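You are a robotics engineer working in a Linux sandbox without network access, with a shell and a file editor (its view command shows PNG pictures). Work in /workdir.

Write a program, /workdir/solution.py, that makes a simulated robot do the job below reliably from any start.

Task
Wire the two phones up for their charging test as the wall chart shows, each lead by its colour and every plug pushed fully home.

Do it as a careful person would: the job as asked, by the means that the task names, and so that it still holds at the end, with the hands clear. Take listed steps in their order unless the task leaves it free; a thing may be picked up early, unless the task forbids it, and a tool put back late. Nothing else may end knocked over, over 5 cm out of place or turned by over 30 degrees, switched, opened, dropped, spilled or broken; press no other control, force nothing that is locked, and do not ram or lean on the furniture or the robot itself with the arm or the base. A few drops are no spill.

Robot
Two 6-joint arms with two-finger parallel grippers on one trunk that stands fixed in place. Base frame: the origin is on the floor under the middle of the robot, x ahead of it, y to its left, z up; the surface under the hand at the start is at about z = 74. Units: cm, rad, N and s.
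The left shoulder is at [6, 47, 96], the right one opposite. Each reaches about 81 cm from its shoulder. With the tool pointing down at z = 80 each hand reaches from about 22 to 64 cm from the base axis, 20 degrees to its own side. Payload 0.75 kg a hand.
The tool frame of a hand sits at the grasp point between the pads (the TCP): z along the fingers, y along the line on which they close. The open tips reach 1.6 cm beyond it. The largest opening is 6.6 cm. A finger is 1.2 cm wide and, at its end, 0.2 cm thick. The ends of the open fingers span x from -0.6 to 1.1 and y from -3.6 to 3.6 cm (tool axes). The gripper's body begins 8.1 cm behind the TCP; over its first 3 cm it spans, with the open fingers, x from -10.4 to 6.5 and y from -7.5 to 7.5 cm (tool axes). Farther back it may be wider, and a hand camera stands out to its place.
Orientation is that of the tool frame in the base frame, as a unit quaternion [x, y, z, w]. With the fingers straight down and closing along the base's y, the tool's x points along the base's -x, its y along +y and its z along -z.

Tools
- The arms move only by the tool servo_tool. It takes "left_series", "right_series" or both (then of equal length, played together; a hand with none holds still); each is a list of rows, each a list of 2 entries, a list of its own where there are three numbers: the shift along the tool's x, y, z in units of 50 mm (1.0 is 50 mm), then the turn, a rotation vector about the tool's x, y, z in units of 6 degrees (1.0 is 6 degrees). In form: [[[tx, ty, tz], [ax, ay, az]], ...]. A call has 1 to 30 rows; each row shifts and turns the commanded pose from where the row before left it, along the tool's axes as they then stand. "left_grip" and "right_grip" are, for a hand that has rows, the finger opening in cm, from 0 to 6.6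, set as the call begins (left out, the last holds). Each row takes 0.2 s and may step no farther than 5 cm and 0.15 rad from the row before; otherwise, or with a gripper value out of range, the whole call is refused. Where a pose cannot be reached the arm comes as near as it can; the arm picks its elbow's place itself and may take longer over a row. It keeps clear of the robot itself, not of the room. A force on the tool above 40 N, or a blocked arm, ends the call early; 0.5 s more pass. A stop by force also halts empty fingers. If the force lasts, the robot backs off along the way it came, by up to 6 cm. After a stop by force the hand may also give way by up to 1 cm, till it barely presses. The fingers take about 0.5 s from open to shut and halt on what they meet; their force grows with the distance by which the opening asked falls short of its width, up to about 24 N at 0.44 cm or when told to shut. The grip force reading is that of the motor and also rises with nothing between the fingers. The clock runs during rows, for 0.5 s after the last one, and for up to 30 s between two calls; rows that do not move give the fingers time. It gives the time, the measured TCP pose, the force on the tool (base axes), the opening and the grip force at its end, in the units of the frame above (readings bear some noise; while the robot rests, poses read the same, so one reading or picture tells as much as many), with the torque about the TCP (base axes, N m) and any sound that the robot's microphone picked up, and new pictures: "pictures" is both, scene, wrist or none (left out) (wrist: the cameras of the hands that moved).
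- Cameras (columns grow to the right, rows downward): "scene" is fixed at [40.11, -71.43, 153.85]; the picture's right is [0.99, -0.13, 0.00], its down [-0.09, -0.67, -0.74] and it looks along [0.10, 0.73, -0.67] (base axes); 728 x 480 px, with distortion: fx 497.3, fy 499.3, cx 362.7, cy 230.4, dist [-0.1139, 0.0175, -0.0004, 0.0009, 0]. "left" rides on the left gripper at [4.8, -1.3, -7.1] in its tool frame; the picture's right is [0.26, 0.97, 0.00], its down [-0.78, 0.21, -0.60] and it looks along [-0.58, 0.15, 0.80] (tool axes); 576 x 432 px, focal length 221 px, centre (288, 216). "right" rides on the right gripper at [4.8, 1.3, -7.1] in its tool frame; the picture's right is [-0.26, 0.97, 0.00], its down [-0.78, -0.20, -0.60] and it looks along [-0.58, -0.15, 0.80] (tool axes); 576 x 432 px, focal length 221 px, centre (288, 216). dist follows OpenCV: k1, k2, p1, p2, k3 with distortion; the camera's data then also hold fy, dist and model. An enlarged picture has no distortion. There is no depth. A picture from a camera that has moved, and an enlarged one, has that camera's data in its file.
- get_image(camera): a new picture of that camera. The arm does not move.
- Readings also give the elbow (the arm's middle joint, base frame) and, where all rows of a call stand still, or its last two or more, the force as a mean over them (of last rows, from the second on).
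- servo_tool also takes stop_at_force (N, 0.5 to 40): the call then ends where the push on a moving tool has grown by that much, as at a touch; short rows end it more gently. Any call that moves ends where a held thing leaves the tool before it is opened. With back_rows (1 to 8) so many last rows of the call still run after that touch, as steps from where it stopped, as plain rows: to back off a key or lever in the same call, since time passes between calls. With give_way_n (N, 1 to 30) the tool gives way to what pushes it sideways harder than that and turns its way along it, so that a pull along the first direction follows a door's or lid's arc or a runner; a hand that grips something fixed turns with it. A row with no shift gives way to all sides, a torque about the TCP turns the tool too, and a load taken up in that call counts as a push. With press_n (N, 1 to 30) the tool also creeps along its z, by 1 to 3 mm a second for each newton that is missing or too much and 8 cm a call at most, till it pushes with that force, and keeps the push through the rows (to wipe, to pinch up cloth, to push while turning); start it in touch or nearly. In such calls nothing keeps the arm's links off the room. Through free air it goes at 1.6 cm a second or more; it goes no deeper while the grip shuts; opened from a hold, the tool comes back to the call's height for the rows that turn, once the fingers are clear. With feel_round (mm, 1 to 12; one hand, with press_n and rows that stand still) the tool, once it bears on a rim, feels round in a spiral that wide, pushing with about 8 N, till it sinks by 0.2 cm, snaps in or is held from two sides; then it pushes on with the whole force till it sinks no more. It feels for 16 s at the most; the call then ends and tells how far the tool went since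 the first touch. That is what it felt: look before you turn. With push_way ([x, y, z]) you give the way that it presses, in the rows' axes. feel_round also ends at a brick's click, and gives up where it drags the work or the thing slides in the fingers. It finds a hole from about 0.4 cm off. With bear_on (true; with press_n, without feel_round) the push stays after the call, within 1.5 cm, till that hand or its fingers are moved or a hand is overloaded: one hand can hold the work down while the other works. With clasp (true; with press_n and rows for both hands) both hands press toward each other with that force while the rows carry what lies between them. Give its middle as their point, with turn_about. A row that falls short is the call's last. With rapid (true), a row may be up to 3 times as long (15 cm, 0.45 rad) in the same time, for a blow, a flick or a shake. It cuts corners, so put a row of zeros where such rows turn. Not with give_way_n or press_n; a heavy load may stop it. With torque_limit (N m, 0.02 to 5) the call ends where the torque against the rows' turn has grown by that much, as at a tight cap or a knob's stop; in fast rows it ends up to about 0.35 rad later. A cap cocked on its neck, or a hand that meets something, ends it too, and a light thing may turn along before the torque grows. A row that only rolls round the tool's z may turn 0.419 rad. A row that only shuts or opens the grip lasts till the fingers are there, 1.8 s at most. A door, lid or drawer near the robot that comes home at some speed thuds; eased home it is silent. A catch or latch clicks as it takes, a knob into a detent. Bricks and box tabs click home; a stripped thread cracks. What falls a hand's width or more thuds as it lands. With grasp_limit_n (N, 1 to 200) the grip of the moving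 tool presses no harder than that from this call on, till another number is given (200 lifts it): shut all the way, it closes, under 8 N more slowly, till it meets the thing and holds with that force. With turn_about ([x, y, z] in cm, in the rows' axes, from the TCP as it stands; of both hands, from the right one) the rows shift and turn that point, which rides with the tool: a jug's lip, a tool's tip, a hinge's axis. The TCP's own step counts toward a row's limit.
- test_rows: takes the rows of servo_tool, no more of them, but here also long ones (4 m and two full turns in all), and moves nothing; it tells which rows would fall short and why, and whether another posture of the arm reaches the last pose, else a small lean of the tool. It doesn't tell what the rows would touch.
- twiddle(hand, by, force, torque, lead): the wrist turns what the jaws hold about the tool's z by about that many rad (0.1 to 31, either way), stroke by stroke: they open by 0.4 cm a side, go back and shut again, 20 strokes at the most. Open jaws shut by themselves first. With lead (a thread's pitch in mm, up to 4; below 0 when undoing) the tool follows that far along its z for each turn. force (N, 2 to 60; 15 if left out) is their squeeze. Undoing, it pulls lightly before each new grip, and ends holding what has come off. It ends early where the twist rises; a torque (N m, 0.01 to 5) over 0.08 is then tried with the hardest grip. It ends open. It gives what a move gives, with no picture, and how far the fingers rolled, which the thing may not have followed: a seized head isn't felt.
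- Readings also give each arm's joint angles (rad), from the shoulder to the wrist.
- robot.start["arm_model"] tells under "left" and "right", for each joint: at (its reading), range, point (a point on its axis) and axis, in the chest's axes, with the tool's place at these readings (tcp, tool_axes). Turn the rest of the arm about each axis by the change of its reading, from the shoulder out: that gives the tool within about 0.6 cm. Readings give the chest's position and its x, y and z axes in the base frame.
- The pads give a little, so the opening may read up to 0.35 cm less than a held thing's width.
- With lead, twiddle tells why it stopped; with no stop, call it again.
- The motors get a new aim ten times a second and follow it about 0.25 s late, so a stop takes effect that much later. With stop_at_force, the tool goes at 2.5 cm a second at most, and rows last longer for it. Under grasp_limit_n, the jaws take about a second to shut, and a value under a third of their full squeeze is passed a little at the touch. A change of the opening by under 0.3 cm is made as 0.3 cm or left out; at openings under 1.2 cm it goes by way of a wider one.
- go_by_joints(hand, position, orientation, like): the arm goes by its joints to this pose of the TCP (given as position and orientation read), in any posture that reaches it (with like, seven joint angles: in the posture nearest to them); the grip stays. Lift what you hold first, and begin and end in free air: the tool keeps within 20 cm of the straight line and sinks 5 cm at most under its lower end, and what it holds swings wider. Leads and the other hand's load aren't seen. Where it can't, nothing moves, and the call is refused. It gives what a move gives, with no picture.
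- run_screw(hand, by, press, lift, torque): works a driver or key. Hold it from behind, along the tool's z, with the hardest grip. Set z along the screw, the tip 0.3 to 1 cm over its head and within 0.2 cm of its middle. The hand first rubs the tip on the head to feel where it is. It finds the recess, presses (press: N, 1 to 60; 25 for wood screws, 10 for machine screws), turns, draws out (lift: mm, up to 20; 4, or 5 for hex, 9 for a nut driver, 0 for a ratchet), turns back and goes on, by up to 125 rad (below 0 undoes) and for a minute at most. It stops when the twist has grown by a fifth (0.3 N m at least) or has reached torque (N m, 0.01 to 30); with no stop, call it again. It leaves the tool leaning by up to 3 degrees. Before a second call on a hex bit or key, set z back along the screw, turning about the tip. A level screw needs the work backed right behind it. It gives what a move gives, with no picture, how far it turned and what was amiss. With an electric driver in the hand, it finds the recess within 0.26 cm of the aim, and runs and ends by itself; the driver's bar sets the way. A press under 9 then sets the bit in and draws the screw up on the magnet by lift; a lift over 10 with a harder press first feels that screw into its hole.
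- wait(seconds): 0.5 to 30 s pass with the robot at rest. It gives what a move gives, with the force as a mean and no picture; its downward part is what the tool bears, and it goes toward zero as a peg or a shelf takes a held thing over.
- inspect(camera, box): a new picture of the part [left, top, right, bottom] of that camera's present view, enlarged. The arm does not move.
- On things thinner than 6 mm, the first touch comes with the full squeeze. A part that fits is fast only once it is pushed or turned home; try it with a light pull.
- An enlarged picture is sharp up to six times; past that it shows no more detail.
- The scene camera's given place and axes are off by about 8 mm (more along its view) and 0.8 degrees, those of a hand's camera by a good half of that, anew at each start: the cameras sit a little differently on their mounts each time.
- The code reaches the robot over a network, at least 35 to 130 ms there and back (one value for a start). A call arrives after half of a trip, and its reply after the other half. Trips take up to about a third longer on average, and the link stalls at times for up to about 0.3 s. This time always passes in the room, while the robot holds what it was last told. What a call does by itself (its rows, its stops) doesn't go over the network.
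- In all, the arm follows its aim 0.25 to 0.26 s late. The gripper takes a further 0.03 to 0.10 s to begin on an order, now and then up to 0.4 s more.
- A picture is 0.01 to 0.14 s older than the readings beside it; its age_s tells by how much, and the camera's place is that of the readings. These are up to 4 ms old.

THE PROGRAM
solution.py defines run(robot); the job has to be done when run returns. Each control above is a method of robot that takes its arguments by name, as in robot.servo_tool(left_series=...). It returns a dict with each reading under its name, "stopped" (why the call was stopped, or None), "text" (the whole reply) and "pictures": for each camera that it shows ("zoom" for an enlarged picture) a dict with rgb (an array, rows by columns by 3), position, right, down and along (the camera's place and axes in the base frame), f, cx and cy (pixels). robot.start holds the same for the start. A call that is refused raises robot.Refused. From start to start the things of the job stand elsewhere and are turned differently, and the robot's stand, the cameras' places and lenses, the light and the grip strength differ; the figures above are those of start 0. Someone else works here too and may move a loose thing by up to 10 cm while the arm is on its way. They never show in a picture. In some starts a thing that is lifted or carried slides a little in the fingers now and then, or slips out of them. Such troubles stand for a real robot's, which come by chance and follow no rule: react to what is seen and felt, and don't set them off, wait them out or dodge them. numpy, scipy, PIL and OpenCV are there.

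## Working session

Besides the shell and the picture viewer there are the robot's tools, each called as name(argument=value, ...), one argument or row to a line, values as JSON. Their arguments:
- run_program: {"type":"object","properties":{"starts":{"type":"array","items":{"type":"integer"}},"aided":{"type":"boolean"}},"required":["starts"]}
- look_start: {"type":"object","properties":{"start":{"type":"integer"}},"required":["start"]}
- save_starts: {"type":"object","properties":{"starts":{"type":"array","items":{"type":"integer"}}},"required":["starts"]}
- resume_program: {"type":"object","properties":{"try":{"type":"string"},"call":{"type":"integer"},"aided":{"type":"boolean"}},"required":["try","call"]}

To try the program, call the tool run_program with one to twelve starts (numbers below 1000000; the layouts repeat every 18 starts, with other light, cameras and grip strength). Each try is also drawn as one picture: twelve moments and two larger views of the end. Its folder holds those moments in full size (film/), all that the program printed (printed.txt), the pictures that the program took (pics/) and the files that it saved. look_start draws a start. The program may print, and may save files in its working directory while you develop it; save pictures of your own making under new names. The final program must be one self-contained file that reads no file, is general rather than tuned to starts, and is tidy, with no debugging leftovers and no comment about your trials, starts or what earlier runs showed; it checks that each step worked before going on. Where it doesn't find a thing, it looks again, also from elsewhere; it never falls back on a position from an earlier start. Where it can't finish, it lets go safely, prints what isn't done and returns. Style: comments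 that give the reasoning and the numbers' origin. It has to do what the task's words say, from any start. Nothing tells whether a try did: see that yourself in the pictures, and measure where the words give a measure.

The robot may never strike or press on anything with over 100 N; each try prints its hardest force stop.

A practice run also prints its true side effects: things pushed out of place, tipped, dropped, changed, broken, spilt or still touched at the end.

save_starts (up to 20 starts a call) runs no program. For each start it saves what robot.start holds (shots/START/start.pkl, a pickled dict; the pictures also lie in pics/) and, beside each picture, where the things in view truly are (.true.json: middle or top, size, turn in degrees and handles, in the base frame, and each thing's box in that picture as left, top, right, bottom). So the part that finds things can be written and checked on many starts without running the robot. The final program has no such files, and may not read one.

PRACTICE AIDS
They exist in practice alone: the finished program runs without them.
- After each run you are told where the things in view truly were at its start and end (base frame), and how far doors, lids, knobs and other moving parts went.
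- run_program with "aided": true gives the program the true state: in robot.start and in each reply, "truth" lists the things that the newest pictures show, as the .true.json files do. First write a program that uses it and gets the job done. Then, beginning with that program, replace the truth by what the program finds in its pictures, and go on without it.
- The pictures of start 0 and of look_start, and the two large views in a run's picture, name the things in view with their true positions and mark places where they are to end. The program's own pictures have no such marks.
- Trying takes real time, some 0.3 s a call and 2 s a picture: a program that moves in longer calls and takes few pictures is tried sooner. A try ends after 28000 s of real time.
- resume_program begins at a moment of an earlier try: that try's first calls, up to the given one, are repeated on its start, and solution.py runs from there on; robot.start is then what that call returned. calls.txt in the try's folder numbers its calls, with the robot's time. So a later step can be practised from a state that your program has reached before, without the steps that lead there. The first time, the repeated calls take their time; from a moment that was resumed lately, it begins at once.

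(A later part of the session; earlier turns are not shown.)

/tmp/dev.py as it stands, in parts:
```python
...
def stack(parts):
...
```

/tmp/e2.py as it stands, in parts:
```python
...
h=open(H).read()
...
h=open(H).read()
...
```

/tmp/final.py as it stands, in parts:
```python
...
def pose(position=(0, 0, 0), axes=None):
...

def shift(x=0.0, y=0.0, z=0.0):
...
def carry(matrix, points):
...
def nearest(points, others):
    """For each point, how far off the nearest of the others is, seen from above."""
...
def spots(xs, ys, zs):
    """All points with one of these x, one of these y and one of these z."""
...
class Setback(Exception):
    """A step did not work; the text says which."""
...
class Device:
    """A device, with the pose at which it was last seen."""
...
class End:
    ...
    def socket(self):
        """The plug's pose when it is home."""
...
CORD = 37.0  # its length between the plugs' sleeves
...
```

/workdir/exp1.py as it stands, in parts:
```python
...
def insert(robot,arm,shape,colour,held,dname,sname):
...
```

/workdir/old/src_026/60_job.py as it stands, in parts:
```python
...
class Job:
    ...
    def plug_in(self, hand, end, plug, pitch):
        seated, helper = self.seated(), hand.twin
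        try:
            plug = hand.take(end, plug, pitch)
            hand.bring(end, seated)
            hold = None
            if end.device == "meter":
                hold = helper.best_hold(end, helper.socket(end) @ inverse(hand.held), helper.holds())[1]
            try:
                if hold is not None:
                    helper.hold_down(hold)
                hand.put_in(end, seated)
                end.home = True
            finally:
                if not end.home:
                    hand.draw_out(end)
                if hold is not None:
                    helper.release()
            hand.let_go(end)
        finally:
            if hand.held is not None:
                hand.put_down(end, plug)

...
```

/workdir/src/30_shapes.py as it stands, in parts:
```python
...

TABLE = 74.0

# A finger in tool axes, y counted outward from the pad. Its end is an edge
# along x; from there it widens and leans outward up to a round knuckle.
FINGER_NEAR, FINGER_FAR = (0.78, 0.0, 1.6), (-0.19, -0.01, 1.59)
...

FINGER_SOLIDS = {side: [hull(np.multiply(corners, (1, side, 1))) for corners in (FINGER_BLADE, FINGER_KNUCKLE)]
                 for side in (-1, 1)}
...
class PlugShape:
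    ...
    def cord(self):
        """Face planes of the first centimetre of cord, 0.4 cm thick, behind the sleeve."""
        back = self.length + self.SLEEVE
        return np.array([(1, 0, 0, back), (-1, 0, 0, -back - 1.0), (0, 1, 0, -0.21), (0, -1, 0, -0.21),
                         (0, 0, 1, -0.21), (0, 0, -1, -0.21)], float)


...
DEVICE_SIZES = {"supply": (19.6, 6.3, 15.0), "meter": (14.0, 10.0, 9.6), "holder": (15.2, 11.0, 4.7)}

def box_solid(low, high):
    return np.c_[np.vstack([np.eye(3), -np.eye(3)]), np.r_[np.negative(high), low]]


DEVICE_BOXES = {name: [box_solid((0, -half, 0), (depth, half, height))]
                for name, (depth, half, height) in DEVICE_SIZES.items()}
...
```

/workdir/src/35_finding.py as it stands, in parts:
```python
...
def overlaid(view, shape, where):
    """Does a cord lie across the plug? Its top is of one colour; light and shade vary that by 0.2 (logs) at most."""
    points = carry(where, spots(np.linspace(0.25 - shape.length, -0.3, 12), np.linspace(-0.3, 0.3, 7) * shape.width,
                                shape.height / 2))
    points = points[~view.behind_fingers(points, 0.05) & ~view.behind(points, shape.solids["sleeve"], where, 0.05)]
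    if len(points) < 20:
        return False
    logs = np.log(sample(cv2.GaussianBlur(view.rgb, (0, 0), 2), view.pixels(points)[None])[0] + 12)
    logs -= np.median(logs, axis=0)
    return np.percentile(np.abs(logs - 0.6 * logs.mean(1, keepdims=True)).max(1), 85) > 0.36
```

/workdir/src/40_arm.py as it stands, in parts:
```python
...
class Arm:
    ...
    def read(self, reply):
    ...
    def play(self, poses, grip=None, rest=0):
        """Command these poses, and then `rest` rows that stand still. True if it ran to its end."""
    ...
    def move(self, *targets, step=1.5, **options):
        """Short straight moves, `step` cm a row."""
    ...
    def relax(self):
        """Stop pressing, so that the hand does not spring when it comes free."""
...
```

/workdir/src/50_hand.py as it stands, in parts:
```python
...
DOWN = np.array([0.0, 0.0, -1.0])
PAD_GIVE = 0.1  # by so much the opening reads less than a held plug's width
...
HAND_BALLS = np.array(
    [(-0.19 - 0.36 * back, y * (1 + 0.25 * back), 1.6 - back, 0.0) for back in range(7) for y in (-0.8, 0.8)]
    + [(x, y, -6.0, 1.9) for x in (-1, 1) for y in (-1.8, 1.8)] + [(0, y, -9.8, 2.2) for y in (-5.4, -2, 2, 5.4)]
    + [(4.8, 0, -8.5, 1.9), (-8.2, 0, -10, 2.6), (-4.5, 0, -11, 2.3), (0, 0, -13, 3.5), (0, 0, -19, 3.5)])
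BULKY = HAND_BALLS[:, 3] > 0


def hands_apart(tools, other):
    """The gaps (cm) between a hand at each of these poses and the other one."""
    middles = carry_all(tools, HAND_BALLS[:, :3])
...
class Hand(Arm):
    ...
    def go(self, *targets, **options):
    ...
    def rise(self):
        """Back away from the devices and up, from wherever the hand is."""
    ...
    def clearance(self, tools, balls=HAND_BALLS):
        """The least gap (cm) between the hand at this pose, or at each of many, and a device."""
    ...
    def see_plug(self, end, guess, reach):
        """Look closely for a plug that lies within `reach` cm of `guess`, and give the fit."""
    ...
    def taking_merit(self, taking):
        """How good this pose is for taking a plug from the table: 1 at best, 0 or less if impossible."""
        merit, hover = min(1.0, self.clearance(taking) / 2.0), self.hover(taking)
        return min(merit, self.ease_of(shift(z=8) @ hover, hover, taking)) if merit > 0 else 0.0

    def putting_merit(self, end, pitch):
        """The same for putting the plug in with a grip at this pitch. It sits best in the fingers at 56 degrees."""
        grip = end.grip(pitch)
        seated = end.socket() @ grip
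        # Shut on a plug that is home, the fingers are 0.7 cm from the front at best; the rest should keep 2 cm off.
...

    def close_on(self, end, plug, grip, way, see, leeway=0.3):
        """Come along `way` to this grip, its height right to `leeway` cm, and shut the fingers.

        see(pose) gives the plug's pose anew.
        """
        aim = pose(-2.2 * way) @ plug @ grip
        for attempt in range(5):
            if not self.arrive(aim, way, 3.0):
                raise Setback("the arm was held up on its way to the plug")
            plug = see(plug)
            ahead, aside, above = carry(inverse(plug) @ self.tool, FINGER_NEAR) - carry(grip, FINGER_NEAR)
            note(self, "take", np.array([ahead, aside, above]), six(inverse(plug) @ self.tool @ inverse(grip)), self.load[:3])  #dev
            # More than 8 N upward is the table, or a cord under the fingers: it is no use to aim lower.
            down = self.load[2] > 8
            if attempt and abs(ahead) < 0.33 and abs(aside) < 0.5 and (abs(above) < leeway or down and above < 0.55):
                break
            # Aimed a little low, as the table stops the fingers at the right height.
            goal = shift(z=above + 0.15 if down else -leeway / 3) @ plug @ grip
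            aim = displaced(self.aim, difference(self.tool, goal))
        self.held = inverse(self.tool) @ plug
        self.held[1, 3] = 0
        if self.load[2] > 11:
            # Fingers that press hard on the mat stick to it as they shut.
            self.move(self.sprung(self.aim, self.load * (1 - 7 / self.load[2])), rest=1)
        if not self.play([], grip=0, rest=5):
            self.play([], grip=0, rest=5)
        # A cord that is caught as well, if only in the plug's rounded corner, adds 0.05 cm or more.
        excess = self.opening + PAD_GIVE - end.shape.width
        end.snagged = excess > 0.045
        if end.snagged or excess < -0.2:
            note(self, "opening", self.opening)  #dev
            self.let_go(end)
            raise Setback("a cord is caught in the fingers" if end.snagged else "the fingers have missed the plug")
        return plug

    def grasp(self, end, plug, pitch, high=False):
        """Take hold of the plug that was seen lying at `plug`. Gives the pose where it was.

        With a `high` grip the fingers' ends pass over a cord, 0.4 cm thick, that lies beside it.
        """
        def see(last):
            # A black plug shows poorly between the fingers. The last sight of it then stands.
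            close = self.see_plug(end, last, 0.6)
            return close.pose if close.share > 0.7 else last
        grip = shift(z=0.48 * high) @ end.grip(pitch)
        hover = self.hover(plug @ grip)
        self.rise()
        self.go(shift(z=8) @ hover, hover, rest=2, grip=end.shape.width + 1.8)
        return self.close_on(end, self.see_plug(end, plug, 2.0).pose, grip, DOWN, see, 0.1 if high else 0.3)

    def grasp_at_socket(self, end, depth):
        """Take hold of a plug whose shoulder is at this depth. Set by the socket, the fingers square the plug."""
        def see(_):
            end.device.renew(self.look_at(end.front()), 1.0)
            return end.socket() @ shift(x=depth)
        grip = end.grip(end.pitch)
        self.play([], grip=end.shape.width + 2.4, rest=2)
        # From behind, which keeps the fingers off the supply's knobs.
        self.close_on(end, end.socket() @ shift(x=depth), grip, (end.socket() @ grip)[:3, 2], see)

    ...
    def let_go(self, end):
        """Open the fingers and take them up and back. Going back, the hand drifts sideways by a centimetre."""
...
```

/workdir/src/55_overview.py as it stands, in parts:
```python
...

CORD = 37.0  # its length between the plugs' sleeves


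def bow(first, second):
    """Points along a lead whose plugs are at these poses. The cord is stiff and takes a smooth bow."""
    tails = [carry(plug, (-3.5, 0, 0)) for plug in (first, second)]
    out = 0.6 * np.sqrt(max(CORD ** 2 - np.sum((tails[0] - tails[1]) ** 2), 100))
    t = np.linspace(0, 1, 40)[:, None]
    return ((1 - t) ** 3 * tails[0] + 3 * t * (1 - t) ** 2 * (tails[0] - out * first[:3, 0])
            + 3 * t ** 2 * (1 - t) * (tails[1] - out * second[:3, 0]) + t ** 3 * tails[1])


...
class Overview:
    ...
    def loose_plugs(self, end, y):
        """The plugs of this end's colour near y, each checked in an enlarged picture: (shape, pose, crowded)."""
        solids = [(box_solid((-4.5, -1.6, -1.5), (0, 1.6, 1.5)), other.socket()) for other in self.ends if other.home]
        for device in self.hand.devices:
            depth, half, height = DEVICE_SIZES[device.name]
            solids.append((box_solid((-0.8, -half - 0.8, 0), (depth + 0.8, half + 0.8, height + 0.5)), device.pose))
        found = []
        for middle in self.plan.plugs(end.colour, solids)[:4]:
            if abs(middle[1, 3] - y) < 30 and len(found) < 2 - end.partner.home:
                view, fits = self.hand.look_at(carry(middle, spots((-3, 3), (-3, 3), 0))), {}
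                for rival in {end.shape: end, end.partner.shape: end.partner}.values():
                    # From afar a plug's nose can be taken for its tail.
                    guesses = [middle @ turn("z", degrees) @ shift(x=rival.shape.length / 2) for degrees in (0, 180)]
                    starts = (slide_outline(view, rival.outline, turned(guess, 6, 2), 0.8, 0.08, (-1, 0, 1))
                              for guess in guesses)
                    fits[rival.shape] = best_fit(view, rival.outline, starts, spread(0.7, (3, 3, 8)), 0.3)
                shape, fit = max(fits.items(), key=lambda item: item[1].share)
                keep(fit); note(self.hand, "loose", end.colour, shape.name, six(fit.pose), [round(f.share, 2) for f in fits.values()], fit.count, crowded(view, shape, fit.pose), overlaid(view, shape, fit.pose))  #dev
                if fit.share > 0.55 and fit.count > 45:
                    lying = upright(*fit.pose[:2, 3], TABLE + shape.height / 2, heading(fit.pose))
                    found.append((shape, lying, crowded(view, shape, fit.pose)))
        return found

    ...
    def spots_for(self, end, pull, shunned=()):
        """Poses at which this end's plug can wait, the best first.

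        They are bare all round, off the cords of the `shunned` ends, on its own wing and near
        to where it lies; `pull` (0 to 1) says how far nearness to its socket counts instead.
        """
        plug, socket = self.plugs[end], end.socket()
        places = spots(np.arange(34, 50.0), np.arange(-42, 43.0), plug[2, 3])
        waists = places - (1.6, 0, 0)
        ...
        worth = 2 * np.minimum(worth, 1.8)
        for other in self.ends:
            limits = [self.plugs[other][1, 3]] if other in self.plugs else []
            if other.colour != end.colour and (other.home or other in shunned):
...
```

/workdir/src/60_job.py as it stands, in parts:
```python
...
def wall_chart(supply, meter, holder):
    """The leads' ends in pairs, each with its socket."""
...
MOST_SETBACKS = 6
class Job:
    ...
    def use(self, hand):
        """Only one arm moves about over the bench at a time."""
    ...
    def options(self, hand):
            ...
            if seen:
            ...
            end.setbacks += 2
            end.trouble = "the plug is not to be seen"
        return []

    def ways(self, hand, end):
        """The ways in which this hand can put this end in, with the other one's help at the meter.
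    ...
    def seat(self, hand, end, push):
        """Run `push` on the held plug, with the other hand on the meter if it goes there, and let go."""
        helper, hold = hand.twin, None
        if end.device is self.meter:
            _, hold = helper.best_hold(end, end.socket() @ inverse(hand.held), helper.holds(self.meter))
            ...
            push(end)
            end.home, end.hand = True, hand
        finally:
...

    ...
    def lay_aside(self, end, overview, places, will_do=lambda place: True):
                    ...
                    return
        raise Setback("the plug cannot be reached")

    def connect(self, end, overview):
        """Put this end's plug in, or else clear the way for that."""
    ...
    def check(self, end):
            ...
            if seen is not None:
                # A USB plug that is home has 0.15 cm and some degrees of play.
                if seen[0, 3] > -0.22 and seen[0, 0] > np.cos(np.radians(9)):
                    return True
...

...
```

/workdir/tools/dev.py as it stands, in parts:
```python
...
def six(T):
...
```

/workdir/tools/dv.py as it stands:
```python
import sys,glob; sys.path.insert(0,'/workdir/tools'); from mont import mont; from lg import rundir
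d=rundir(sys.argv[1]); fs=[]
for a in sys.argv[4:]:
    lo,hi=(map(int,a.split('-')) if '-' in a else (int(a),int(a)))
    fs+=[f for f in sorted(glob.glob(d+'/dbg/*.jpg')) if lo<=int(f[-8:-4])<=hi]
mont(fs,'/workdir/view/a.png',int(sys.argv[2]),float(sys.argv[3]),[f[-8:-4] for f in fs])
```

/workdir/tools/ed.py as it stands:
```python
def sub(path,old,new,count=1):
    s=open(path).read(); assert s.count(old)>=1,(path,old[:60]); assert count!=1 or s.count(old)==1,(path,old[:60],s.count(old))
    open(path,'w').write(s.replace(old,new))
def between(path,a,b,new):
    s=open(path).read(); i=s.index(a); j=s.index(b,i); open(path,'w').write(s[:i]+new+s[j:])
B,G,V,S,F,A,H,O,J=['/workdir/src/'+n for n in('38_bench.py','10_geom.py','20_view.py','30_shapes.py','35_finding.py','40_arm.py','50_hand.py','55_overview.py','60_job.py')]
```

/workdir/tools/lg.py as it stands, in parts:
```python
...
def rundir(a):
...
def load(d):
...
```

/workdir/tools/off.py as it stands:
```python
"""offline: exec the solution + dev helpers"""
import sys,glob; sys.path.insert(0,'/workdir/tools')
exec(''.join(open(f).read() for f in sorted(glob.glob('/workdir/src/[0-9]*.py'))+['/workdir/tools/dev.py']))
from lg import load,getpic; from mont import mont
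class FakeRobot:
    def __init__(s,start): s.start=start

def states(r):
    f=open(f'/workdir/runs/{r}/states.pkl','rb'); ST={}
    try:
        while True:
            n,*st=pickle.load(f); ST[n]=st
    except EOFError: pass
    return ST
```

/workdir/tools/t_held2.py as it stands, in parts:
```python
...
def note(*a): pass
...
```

View /workdir/view/b.png

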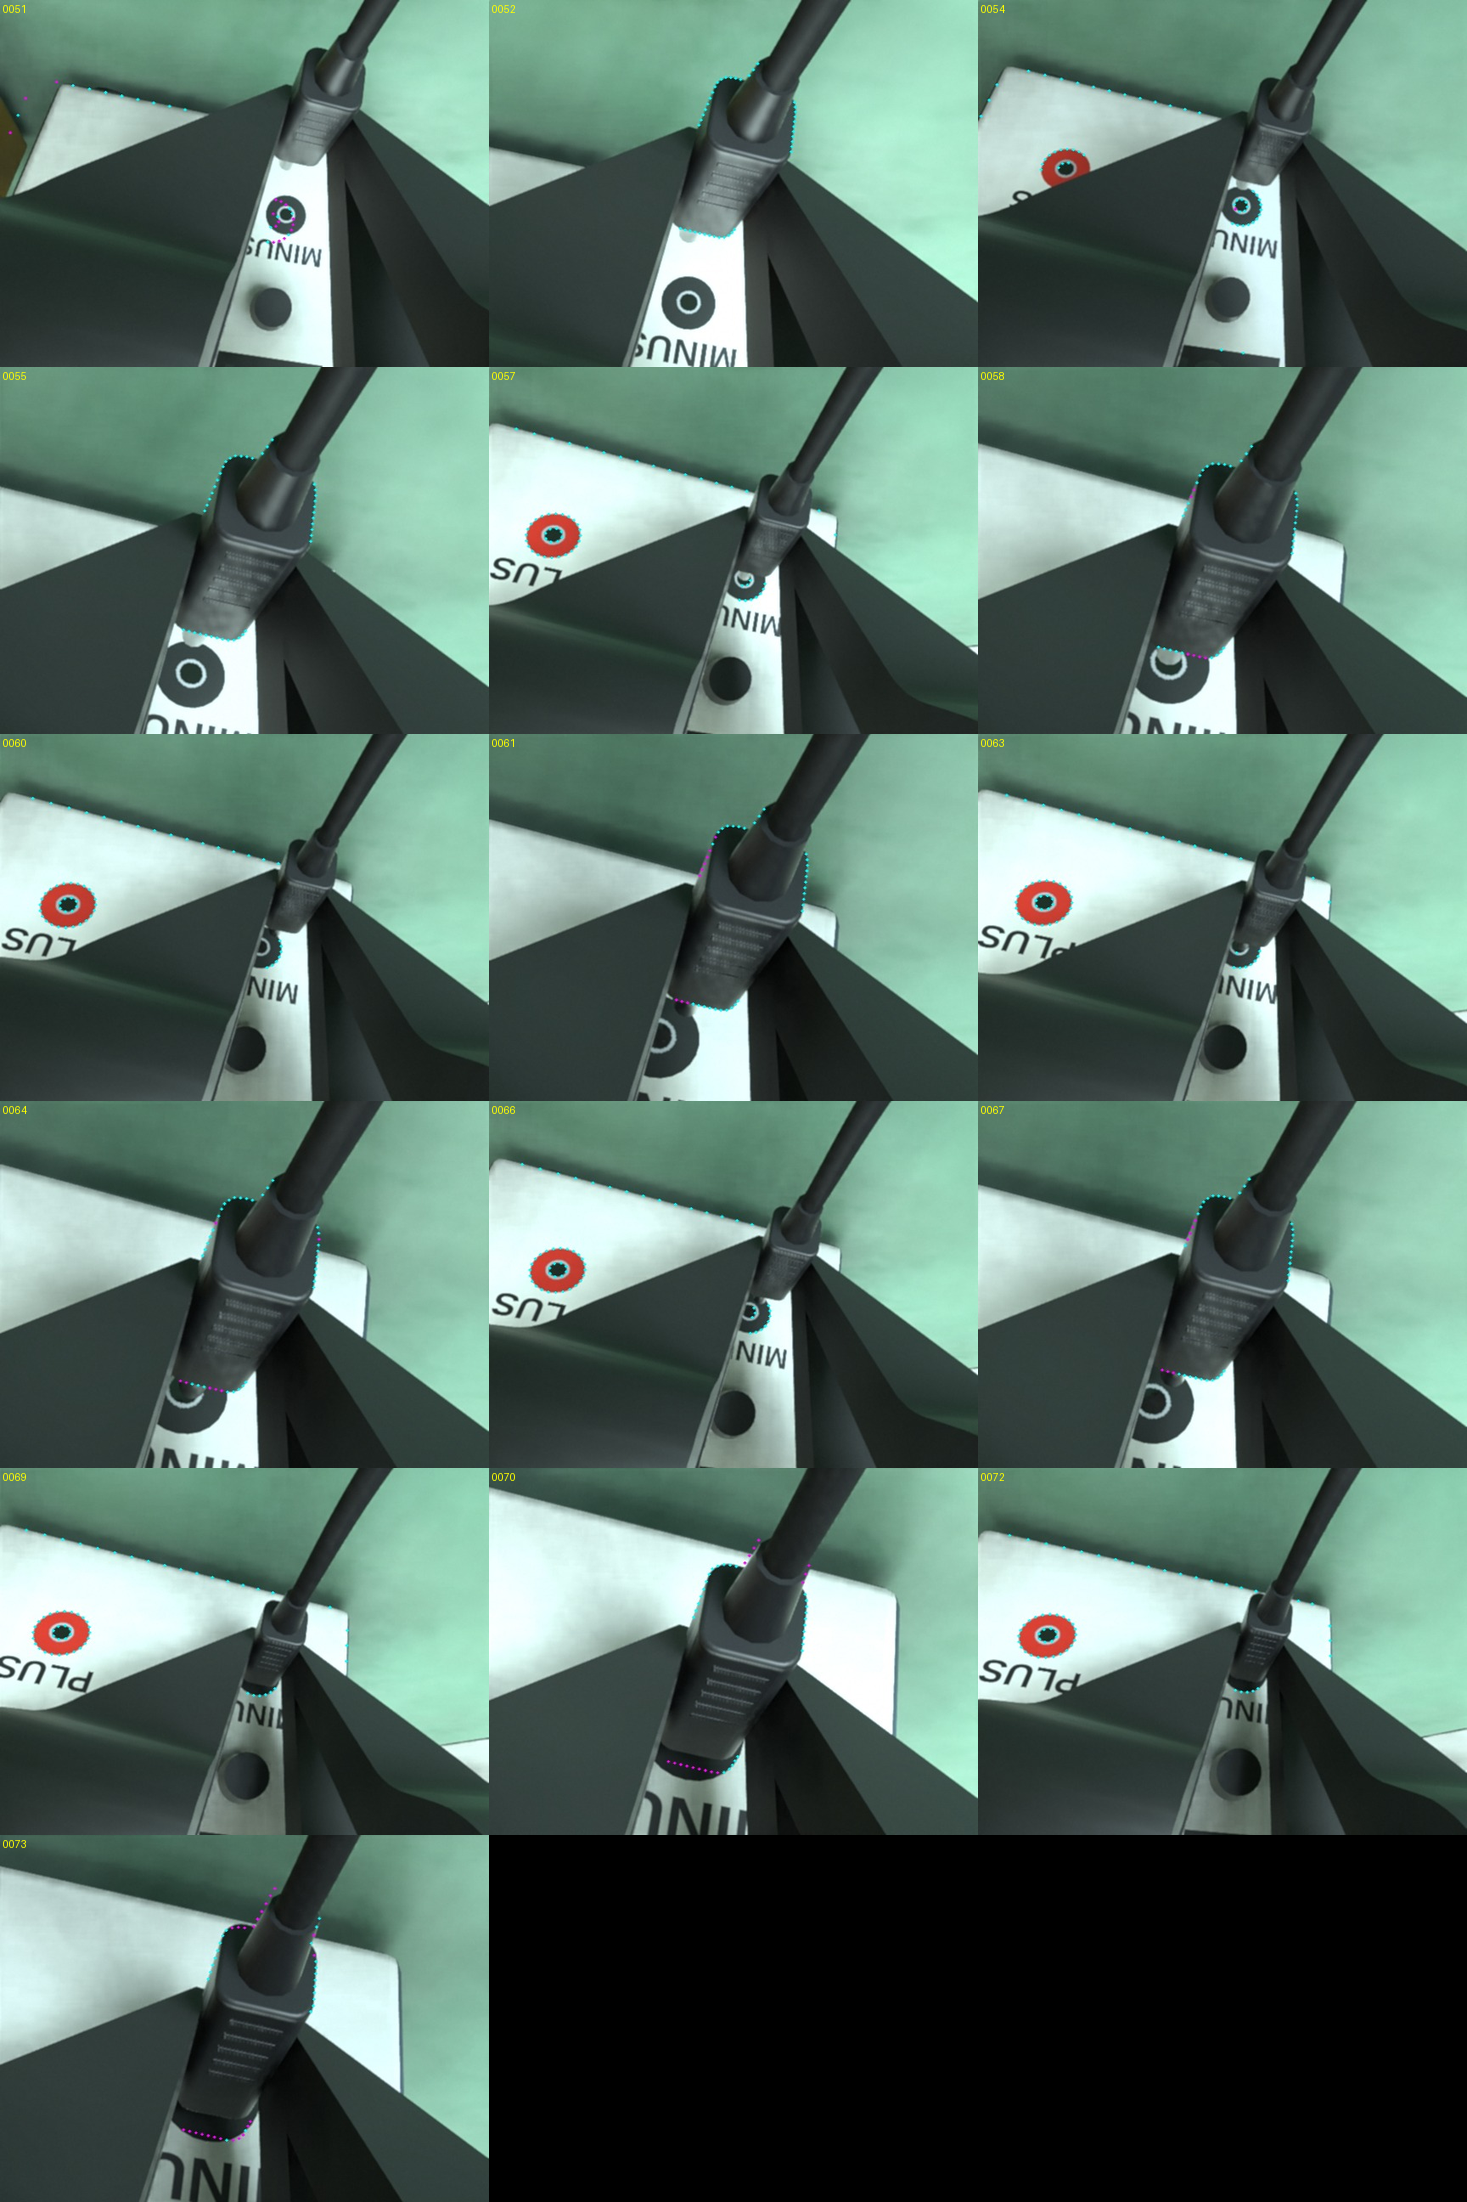

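View /workdir/view/a.png

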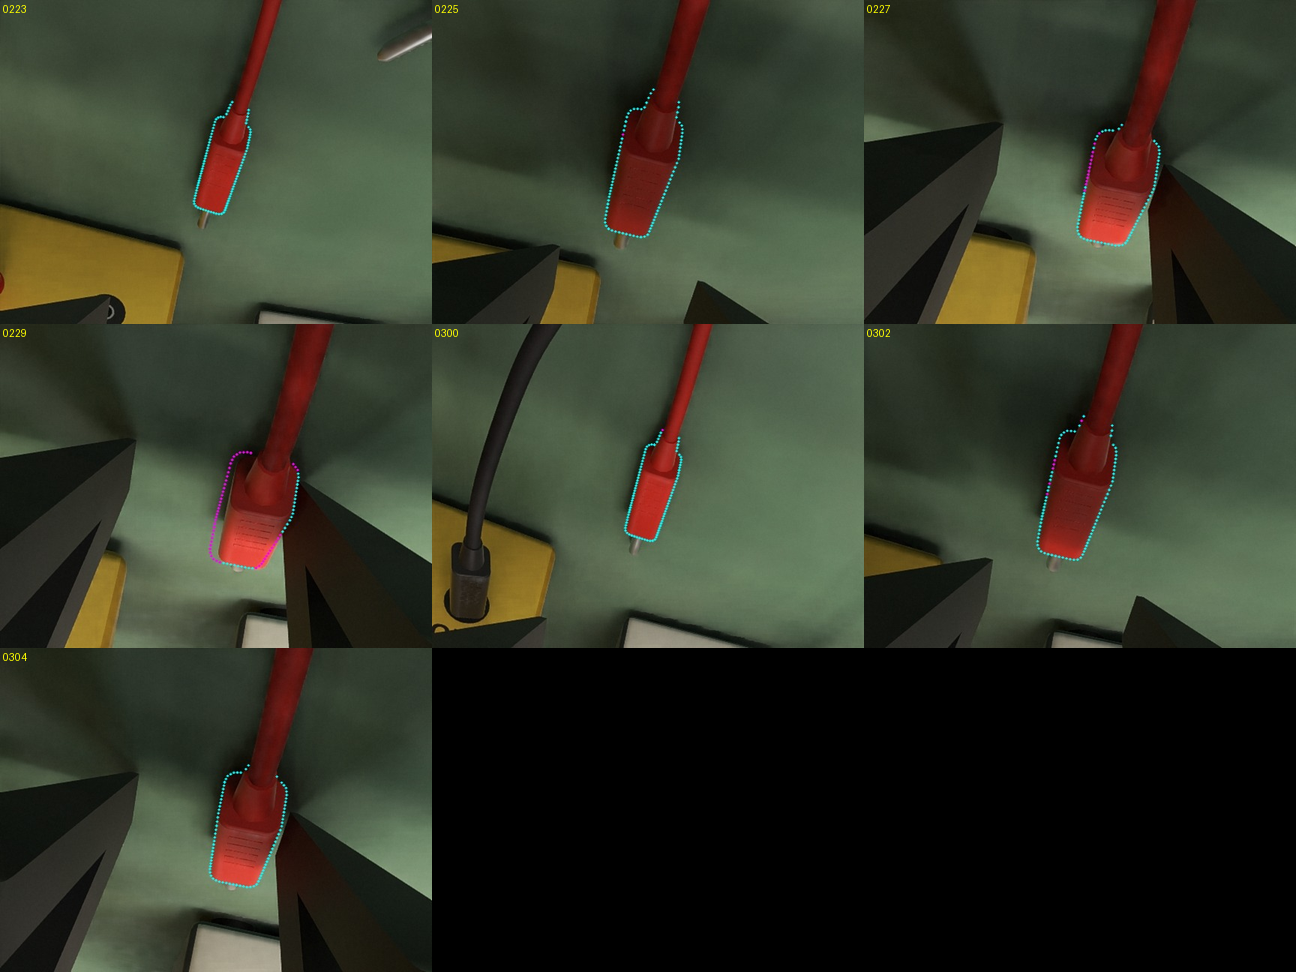

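```bash
cd /workdir && python3 tools/lg.py 32.2 3 0.7 322 326 328 336 && cp view/a.png view/b.png; python3 tools/dv.py 32.12 3 0.7 308-316; python3 - <<'E'
import sys; sys.path.insert(0,'tools')
from lg import *
L=load(rundir('32.2'))
print([n for n,name,kw,d in L if name=='get_image' and 300<n<370])
for n in (326,336):
    for t in L[n][3]['truth']: print(n,t['name'],t['centre'],t.get('yaw'),t.get('tilt'))
print(L[327][3]['text'])
E
```

```text
[317, 342, 345, 348, 358]
326 red lead [38.0, 3.7, 75.1] None None
326 red banana plug [54.1, 5.7, 78.0] -77.0 90
326 red banana plug [37.8, -10.0, 74.5] -147.0 90
326 black lead [40.6, 13.0, 75.1] None None
326 black banana plug [52.8, 11.6, 78.0] -77.0 90
326 black banana plug [50.0, 8.4, 74.5] -96.0 90
326 blue lead [35.5, -14.8, 75.2] None None
326 blue wide usb plug [49.7, -17.0, 78.0] -90.0 90
326 blue small usb plug [38.9, -24.7, 74.4] -126.0 90
326 white lead [36.8, -21.2, 75.3] None None
326 white wide usb plug [49.7, -12.3, 78.0] -90.0 89
326 white small usb plug [41.8, -37.1, 74.4] -144.0 90
326 bench supply [63.8, 11.0, 81.5] -77.0 0
326 charge meter [58.0, -9.5, 78.8] -90.0 0
326 phone holder [61.3, -33.0, 76.3] -98.0 0
336 red lead [38.0, 3.7, 75.1] None None
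336 red banana plug [54.1, 5.7, 78.0] -77.0 90
336 red banana plug [37.8, -10.0, 74.5] -147.0 90
336 black lead [40.8, 11.8, 74.8] None None
336 black banana plug [52.7, 11.2, 77.9] -71.0 94
336 black banana plug [50.0, 8.4, 74.5] -95.0 90
336 blue lead [35.5, -14.8, 75.2] None None
336 blue wide usb plug [49.7, -17.0, 78.0] -90.0 90
336 blue small usb plug [38.9, -24.7, 74.4] -126.0 90
336 white lead [36.8, -21.2, 75.3] None None
336 white wide usb plug [49.7, -12.3, 78.0] -90.0 89
336 white small usb plug [41.8, -37.1, 74.4] -144.0 90
336 bench supply [63.8, 11.0, 81.5] -77.0 0
336 charge meter [58.0, -9.5, 78.8] -90.0 0
336 phone holder [61.3, -33.0, 76.3] -98.0 0
336 duct tape [75.0, 44.0, 76.4] -90.0 0
clock: 471.4
left_position: [49.83, 9.84, 78.73]
left_orientation: [0.01, 0.914, -0.005, 0.407]
left_wrist_force: [-15.6, 13.4, 17.9]
left_mean force: [-15.96, 14.02, 18.22]
left_torque: [0.35, 0.07, 0.24]
left_grip_width: 3.04
left_grip_force: 4.2
left_joint angles: [0.904, 0.784, 0.0, 1.56, -1.316, 0.634, 1.939]
left_elbow: [21.7, 27.11, 112.99]
right_position: [29.04, -37.92, 104.11]
right_orientation: [-0.007, 1.0, -0.01, 0.022]
right_wrist_force: [-0.1, 0.2, -0.8]
right_mean force: [0.0, 0.01, 0.19]
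right_torque: [-0.03, 0.03, 0.0]
right_grip_width: 6.57
right_grip_force: 0.1
right_joint angles: [0.405, -0.387, 0.0, 2.025, -0.033, 1.473, 0.393]
right_elbow: [0.61, -49.32, 126.0]
left joints allow a turn about the tool's z of: [4.887, -1.047]
chest position: [-0.06, 0.01, 96.02]
chest axes: [[1.0, 0.0, 0.0006], [0.0, 1.0, -0.0002], [-0.0006, 0.0002, 1.0]]
```

View /workdir/view/b.png

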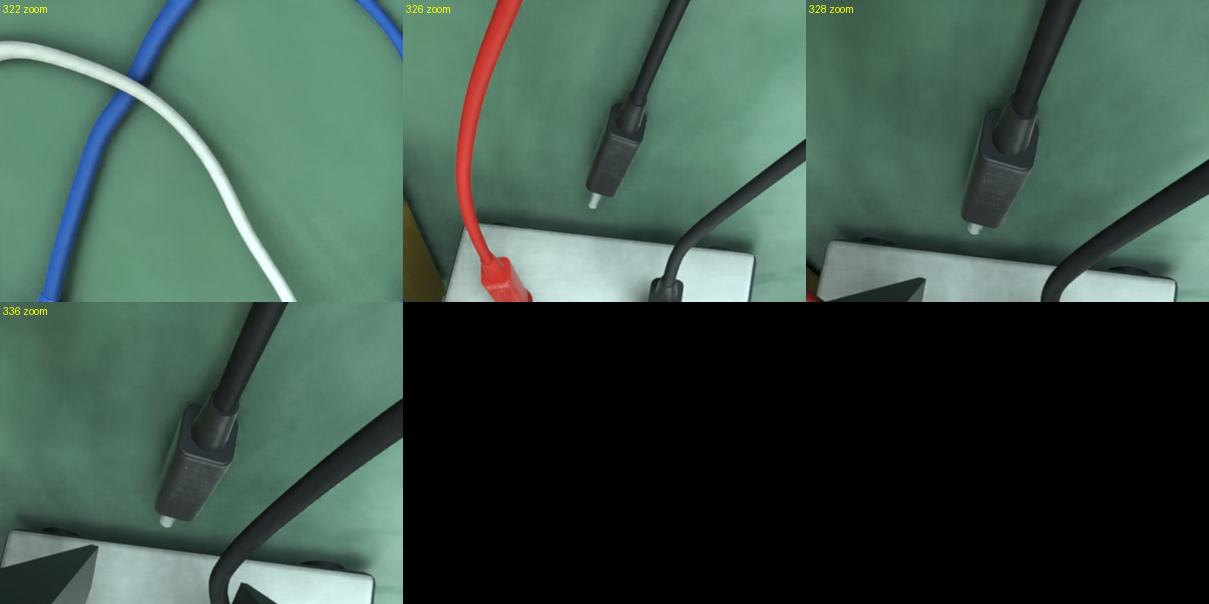

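View /workdir/view/a.png

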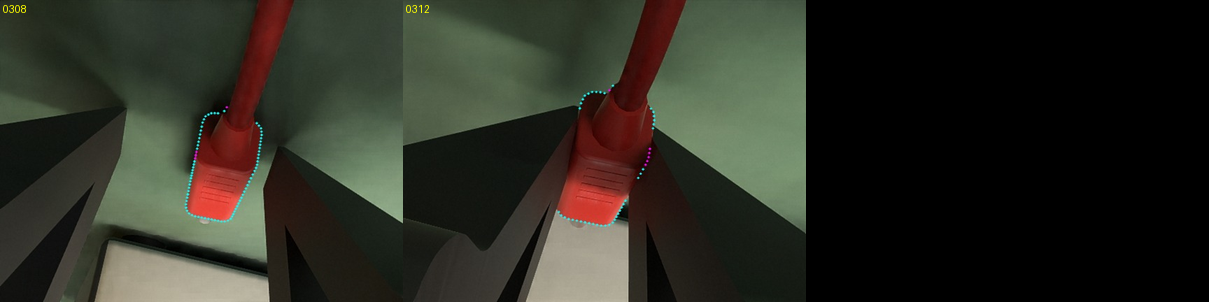

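```bash
cd /workdir && cat > /tmp/gap.py <<'E'
exec(open('/workdir/tools/off.py').read())
import re
PTS=np.array([(-0.19-0.36*b,y*(1.7+0.33*b),1.6-b) for b in range(7) for y in np.linspace(-1,1,7)])
for r in sorted(glob.glob('runs/03[02]_start*')):
    r=r[5:]; ST=states(r); lines=open(f'runs/{r}/notes.txt').read().split('\n')
    devs=[Device(n) for n in('supply','meter','holder')]; ends=wall_chart(*devs)
    takes=[(int(l.split()[0]),l) for l in lines if ' take ' in l]
    for k,(n,l) in enumerate(takes):
        if k+1<len(takes) and takes[k+1][0]-n<=2: continue
        hs,es,ds=ST[n]; h=hs[l.split()[1]=='R']
        if h['tool'][2,3]>77.5 and 'start2' not in r: continue
        for d,o in zip(devs,ds): d.pose=o[0]
        P=carry(h['tool'],PTS); P=P[P[:,2]<79+max(0,h['tool'][2,3]-75.5)]
        g=[(nearest(P,carry(e.socket(),spots(-np.arange(0.5,6.1,.5),0,0))).min(),str(e)) for e,o in zip(ends,es) if o[0]]
        if g and min(g)[0]<2: print(r,n,round(min(g)[0],2),min(g)[1],h['tool'][:3,3],h['load'][:3])
E
python3 /tmp/gap.py; python3 tools/seat.py 32.2 32.10 32.12
```

```text
030_start19 637 0.26 white small USB plug into holder white phone [ 47.14 -13.13  76.28] [ 0.04 -0.49  1.43]
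030_start19 671 0.34 blue wide USB plug into meter OUT B [46.63 -5.03 76.09] [-6.77 -8.43  8.01]
032_start10 487 0.72 blue small USB plug into holder blue phone [ 46.87 -40.23  76.01] [-6.65 -2.17  8.41]
032_start11 428 0.39 red banana plug into supply PLUS [44.81 15.51 76.06] [-6.08  7.05  9.17]
032_start12 523 0.31 white wide USB plug into meter OUT A [ 42.7  -11.22  76.49] [-1.11 -0.09  2.65]
032_start15 547 1.39 blue small USB plug into holder blue phone [ 44.17 -39.98  76.56] [ 0.71 -0.9   4.24]
032_start2 261 0.71 black banana plug into supply MINUS [46.83  7.14 76.1 ] [-6.93  7.94  9.15]
032_start2 336 0.11 black banana plug into supply MINUS [48.57  8.08 78.69] [-9.91 10.64 10.19]
032_start2 375 0.25 black banana plug into supply MINUS [48.54  7.56 76.04] [-2.89  2.1   5.75]
== 32.2
blue meter (86,-0.25,0,-2) (97,0.05,0,-1) (405,0.05,0,1)
heard  (87,snap) (140,snap) (196,snap) (310,snap) (408,snap) (479,snap) (517,snap) (562,snap)
white meter (139,-0.25,0,-2) (150,0.05,0,-1) (508,0.05,0,1)
black supply (203,-0.01,0,1) (328,-0.05,7,7) (330,-0.07,7,9) (332,-0.17,7,7) (334,-0.07,5,8) (336,-0.17,6,4) (342,-0.12,1,0) (367,-0.15,0,8) (371,-0.15,-1,6) (373,-0.22,-1,1) (375,-0.19,-5,4) (379,-0.19,-1,1)
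red supply (317,-0.04,0,0) (342,0.05,0,0)
black meter (407,-0.25,0,-1) (418,0.05,0,0)
blue holder (486,-0.13,-1,-2) (508,-0.13,-2,0)
white holder (525,-0.05,0,-2)
red meter (561,-0.25,1,-1) (572,0.05,0,0)
== 32.10
blue meter (88,-0.15,0,-1) (99,0.05,0,-1) (193,0.05,0,1)
heard  (89,snap) (143,snap) (237,snap) (316,snap) (364,snap) (409,snap) (472,snap) (510,snap)
white meter (155,0.05,1,-1) (295,0.05,1,1)
red meter (234,-0.25,3,0) (236,-0.15,2,0) (249,-0.05,1,0)
red supply (323,0.02,-1,1)
black meter (374,-0.05,1,0)
black supply (417,0.05,0,1)
blue holder (471,-0.24,1,-6) (480,-0.04,-1,-2) (487,-0.04,-2,2)
white holder (517,-0.05,0,-1)
== 32.12
red meter (103,-0.15,1,-1) (116,-0.05,0,0) (272,0.05,0,0)
heard  (104,snap) (152,snap) (275,snap) (418,snap) (491,snap) (574,snap) (617,snap) (657,snap)
black supply (159,-0.03,0,1)
black meter (287,0.01,0,0)
blue holder (417,-0.12,0,-5) (426,-0.02,0,-1) (501,-0.02,-1,1)
white meter (501,-0.05,1,-1) (517,-0.05,1,5) (519,-0.05,1,9) (521,-0.05,0,7) (523,-0.05,-2,5) (556,-0.05,-2,3) (664,-0.05,-2,1)
blue meter (573,-0.12,-1,-2) (586,-0.02,0,-1)
white holder (625,-0.06,1,-2)
red supply (664,0.03,0,1)
```

```bash
cd /workdir && python3 - <<'E'
exec(open('tools/ed.py').read())
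sub(F,"logs - 0.6 * logs.mean(1, keepdims=True)","logs - 0.75 * logs.mean(1, keepdims=True)")
sub(H,'''BULKY = HAND_BALLS[:, 3] > 0
''','''BULKY = HAND_BALLS[:, 3] > 0
# Points on and between the backs of the fingers, when they are open for a plug.
OPEN_FINGERS = np.array([(-0.19 - 0.36 * back, y * (1.7 + 0.33 * back), 1.6 - back)
                         for back in range(7) for y in np.linspace(-1, 1, 7)])
''')
sub(H,'''        merit, hover = min(1.0, self.clearance(taking) / 2.0), self.hover(taking)
''','''        merit, hover = min(1.0, self.clearance(taking) / 2.0), self.hover(taking)
        # A finger that comes down on a plug that is in, or on the first of its cord, levers it loose.
        fingers = carry(taking, OPEN_FINGERS)
        for end in (end for device in self.devices for end in device.ends if end.home):
            root = carry(end.socket(), spots(-np.arange(0.5, 6.1, 0.5), 0, 0))
            merit = min(merit, nearest(fingers[fingers[:, 2] < TABLE + 5], root).min(initial=9) - 0.7)
''')
between(H,'    def close_on(','''        aim = pose(-2.2 * way)''','''    def close_on(self, end, plug, grip, width, way, see, leeway=0.3):
        """Come along `way` to this grip, its height right to `leeway` cm, and shut the fingers on this width.

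        see(pose) gives the plug's pose anew.
        """
''')
sub(H,'''            down = self.load[2] > 8
''','''            down = self.load[2] > 8
            if down and above > 1.5:
                raise Setback("something is in the fingers' way")
''')
sub(H,"excess = self.opening + PAD_GIVE - end.shape.width\n        end.snagged","excess = self.opening + PAD_GIVE - width\n        end.snagged")
between(H,'    def grasp(self','    def grasp_at_socket','''    def come_over(self, end, plug, grip):
        """Bring the open fingers over this grip on the plug that was seen lying at `plug`. Gives its pose anew."""
        hover = self.hover(plug @ grip)
        self.rise()
        self.go(shift(z=8) @ hover, hover, rest=2, grip=end.shape.width + 1.8)
        return self.see_plug(end, plug, 2.0).pose

    def grasp(self, end, plug, pitch, high=False):
        """Take hold of a loose plug. Gives the pose where it was.

        With a `high` grip the fingers' ends pass over a cord that lies beside it.
        """
        def see(last):
            # A black plug shows poorly between the fingers. The last sight of it then stands.
            close = self.see_plug(end, last, 0.6)
            return close.pose if close.share > 0.7 else last
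        grip = shift(z=1.2 * CORD_WIDTH * high) @ end.grip(pitch)
        plug = self.come_over(end, plug, grip)
        return self.close_on(end, plug, grip, end.shape.width, DOWN, see, 0.1 if high else 0.3)

    def draw_back(self, end, plug, grip):
        """With this grip on its cord, draw a plug that the fingers cannot get at 7 cm away from the devices."""
        self.close_on(end, self.come_over(end, plug, grip), grip, CORD_WIDTH, DOWN, lambda last: last)
        self.relax()
        self.move(shift(z=1.2) @ self.aim, shift(x=-7, z=1.2) @ self.aim, step=1.0, rest=2)
        self.let_go(end)

''')
sub(H,"self.close_on(end, end.socket() @ shift(x=depth), grip, (end.socket() @ grip)[:3, 2], see)","self.close_on(end, end.socket() @ shift(x=depth), grip, end.shape.width, (end.socket() @ grip)[:3, 2], see)")
sub(S,'''TABLE = 74.0
''','''TABLE = 74.0
CORD_WIDTH = 0.4
CORD_LENGTH = 37.0  # between the plugs' sleeves
''')
sub(S,'''"""Face planes of the first centimetre of cord, 0.4 cm thick, behind the sleeve."""
        back = self.length + self.SLEEVE
        return np.array([(1, 0, 0, back), (-1, 0, 0, -back - 1.0), (0, 1, 0, -0.21), (0, -1, 0, -0.21),
                         (0, 0, 1, -0.21), (0, 0, -1, -0.21)], float)
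''','''"""Face planes of the first centimetre of cord behind the sleeve."""
        back, half = self.length + self.SLEEVE, CORD_WIDTH / 2 + 0.01
        return box_solid((-back - 1.0, -half, -half), (-back, half, half))
''')
s=open(S).read()
bs='''def box_solid(low, high):
    return np.c_[np.vstack([np.eye(3), -np.eye(3)]), np.r_[np.negative(high), low]]


'''
s=s.replace('\n\n'+bs,'\n').replace('FINGER_SOLIDS = {',bs+'FINGER_SOLIDS = {'); open(S,'w').write(s)
sub(O,'''CORD = 37.0  # its length between the plugs' sleeves


''','''
''')
sub(O,"max(CORD ** 2","max(CORD_LENGTH ** 2")
sub(O,'''        for other in self.ends:
            limits =''','''        for device in self.hand.devices:
            # Close to a front the cords hang high, and a plug that is let go may creep forward by 3 cm.
            half = DEVICE_SIZES[device.name][1]
            worth += 0.6 * np.minimum(nearest(places, carry(device.pose, spots(0, np.arange(-half, half), 0))), 9)
        for other in self.ends:
            limits =''')
sub(J,'''                    return
        raise Setback("the plug cannot be reached")
''','''                    return
        for behind, pitch, _ in () if grips else spots((3, 5, 7), (56, 72), 0):
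            for hand in (overview.hand, overview.hand.twin):
                grip = shift(x=-behind) @ end.grip(pitch)
                if hand.taking_merit(plug @ grip) > 0.05:
                    note(hand, "DRAW", end, six(plug), behind, pitch)  #dev
                    return self.use(hand).draw_back(end, plug, grip)
        raise Setback("the plug cannot be reached")
''')
sub(J,'''        helper, hold = hand.twin, None
''','''        end.hand, helper, hold = hand, hand.twin, None
''')
sub(J,"end.home, end.hand = True, hand","end.home = True")
sub(J,'''            end.trouble = "the plug is not to be seen"
''','''            end.trouble = "the plug is not to be seen"
            # It may have stayed in the socket's mouth at the last try. The check at the end will show that.
            end.home = end.hand is not None and end.setbacks < MOST_SETBACKS
''')
sub(J,'''                # A USB plug that is home has 0.15 cm and some degrees of play.
                if seen[0, 3] > -0.22 and seen[0, 0] > np.cos(np.radians(9)):''','''                # The depth is seen to 0.1 cm, and a cord's pull leans a USB plug that is home by some degrees.
                if seen[0, 3] > -0.15 and seen[0, 0] > np.cos(np.radians(9)):''')
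E
sed -n 1,32p src/30_shapes.py; sed -n '/^DEVICE_SIZES/,/^DEVICE_BOXES/p' src/30_shapes.py; python3 -c "
import numpy as np
print(np.stack(np.meshgrid((3,5,7),(56,72),0),-1).reshape(-1,3))"
```

```text
# ---------------------------------------------------------------------------
# The shapes of the fingers, plugs and devices. The sizes were measured by
# fitting these same shapes to enlarged pictures from several sides.
# ---------------------------------------------------------------------------

TABLE = 74.0
CORD_WIDTH = 0.4
CORD_LENGTH = 37.0  # between the plugs' sleeves

# A finger in tool axes, y counted outward from the pad. Its end is an edge
# along x; from there it widens and leans outward up to a round knuckle.
FINGER_NEAR, FINGER_FAR = (0.78, 0.0, 1.6), (-0.19, -0.01, 1.59)
FINGER_OUTER, FINGER_BACK, FINGER_SIDE = (0.78, 0.23, 1.6), (-2.66, 0.69, -5.21), (1.82, 2.43, -3.51)
FINGER_BLADE = [FINGER_NEAR, FINGER_FAR, FINGER_OUTER, (-0.19, 0.23, 1.59), FINGER_BACK, FINGER_SIDE,
                (2.12, 0.65, -3.41), (-2.66, 2.6, -5.21)]
FINGER_KNUCKLE = [(x, y, z) for y in (0.78, 2.55) for x, z in
                  [(-2.7, -8.0), (-2.7, -5.3), *((1.6 + 1.23 * np.sin(angle), 1.23 * np.cos(angle) - 5.17)
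                                                 for angle in np.linspace(0, np.pi, 9))]]


def hull(corners):
    """The face planes of a convex solid."""
    return np.unique(ConvexHull(corners).equations.round(6), axis=0)


def box_solid(low, high):
    return np.c_[np.vstack([np.eye(3), -np.eye(3)]), np.r_[np.negative(high), low]]


FINGER_SOLIDS = {side: [hull(np.multiply(corners, (1, side, 1))) for corners in (FINGER_BLADE, FINGER_KNUCKLE)]
                 for side in (-1, 1)}

DEVICE_SIZES = {"supply": (19.6, 6.3, 15.0), "meter": (14.0, 10.0, 9.6), "holder": (15.2, 11.0, 4.7)}

DEVICE_BOXES = {name: [box_solid((0, -half, 0), (depth, half, height))]
[[ 3 56  0]
 [ 5 56  0]
 [ 7 56  0]
 [ 3 72  0]
 [ 5 72  0]
 [ 7 72  0]]
```

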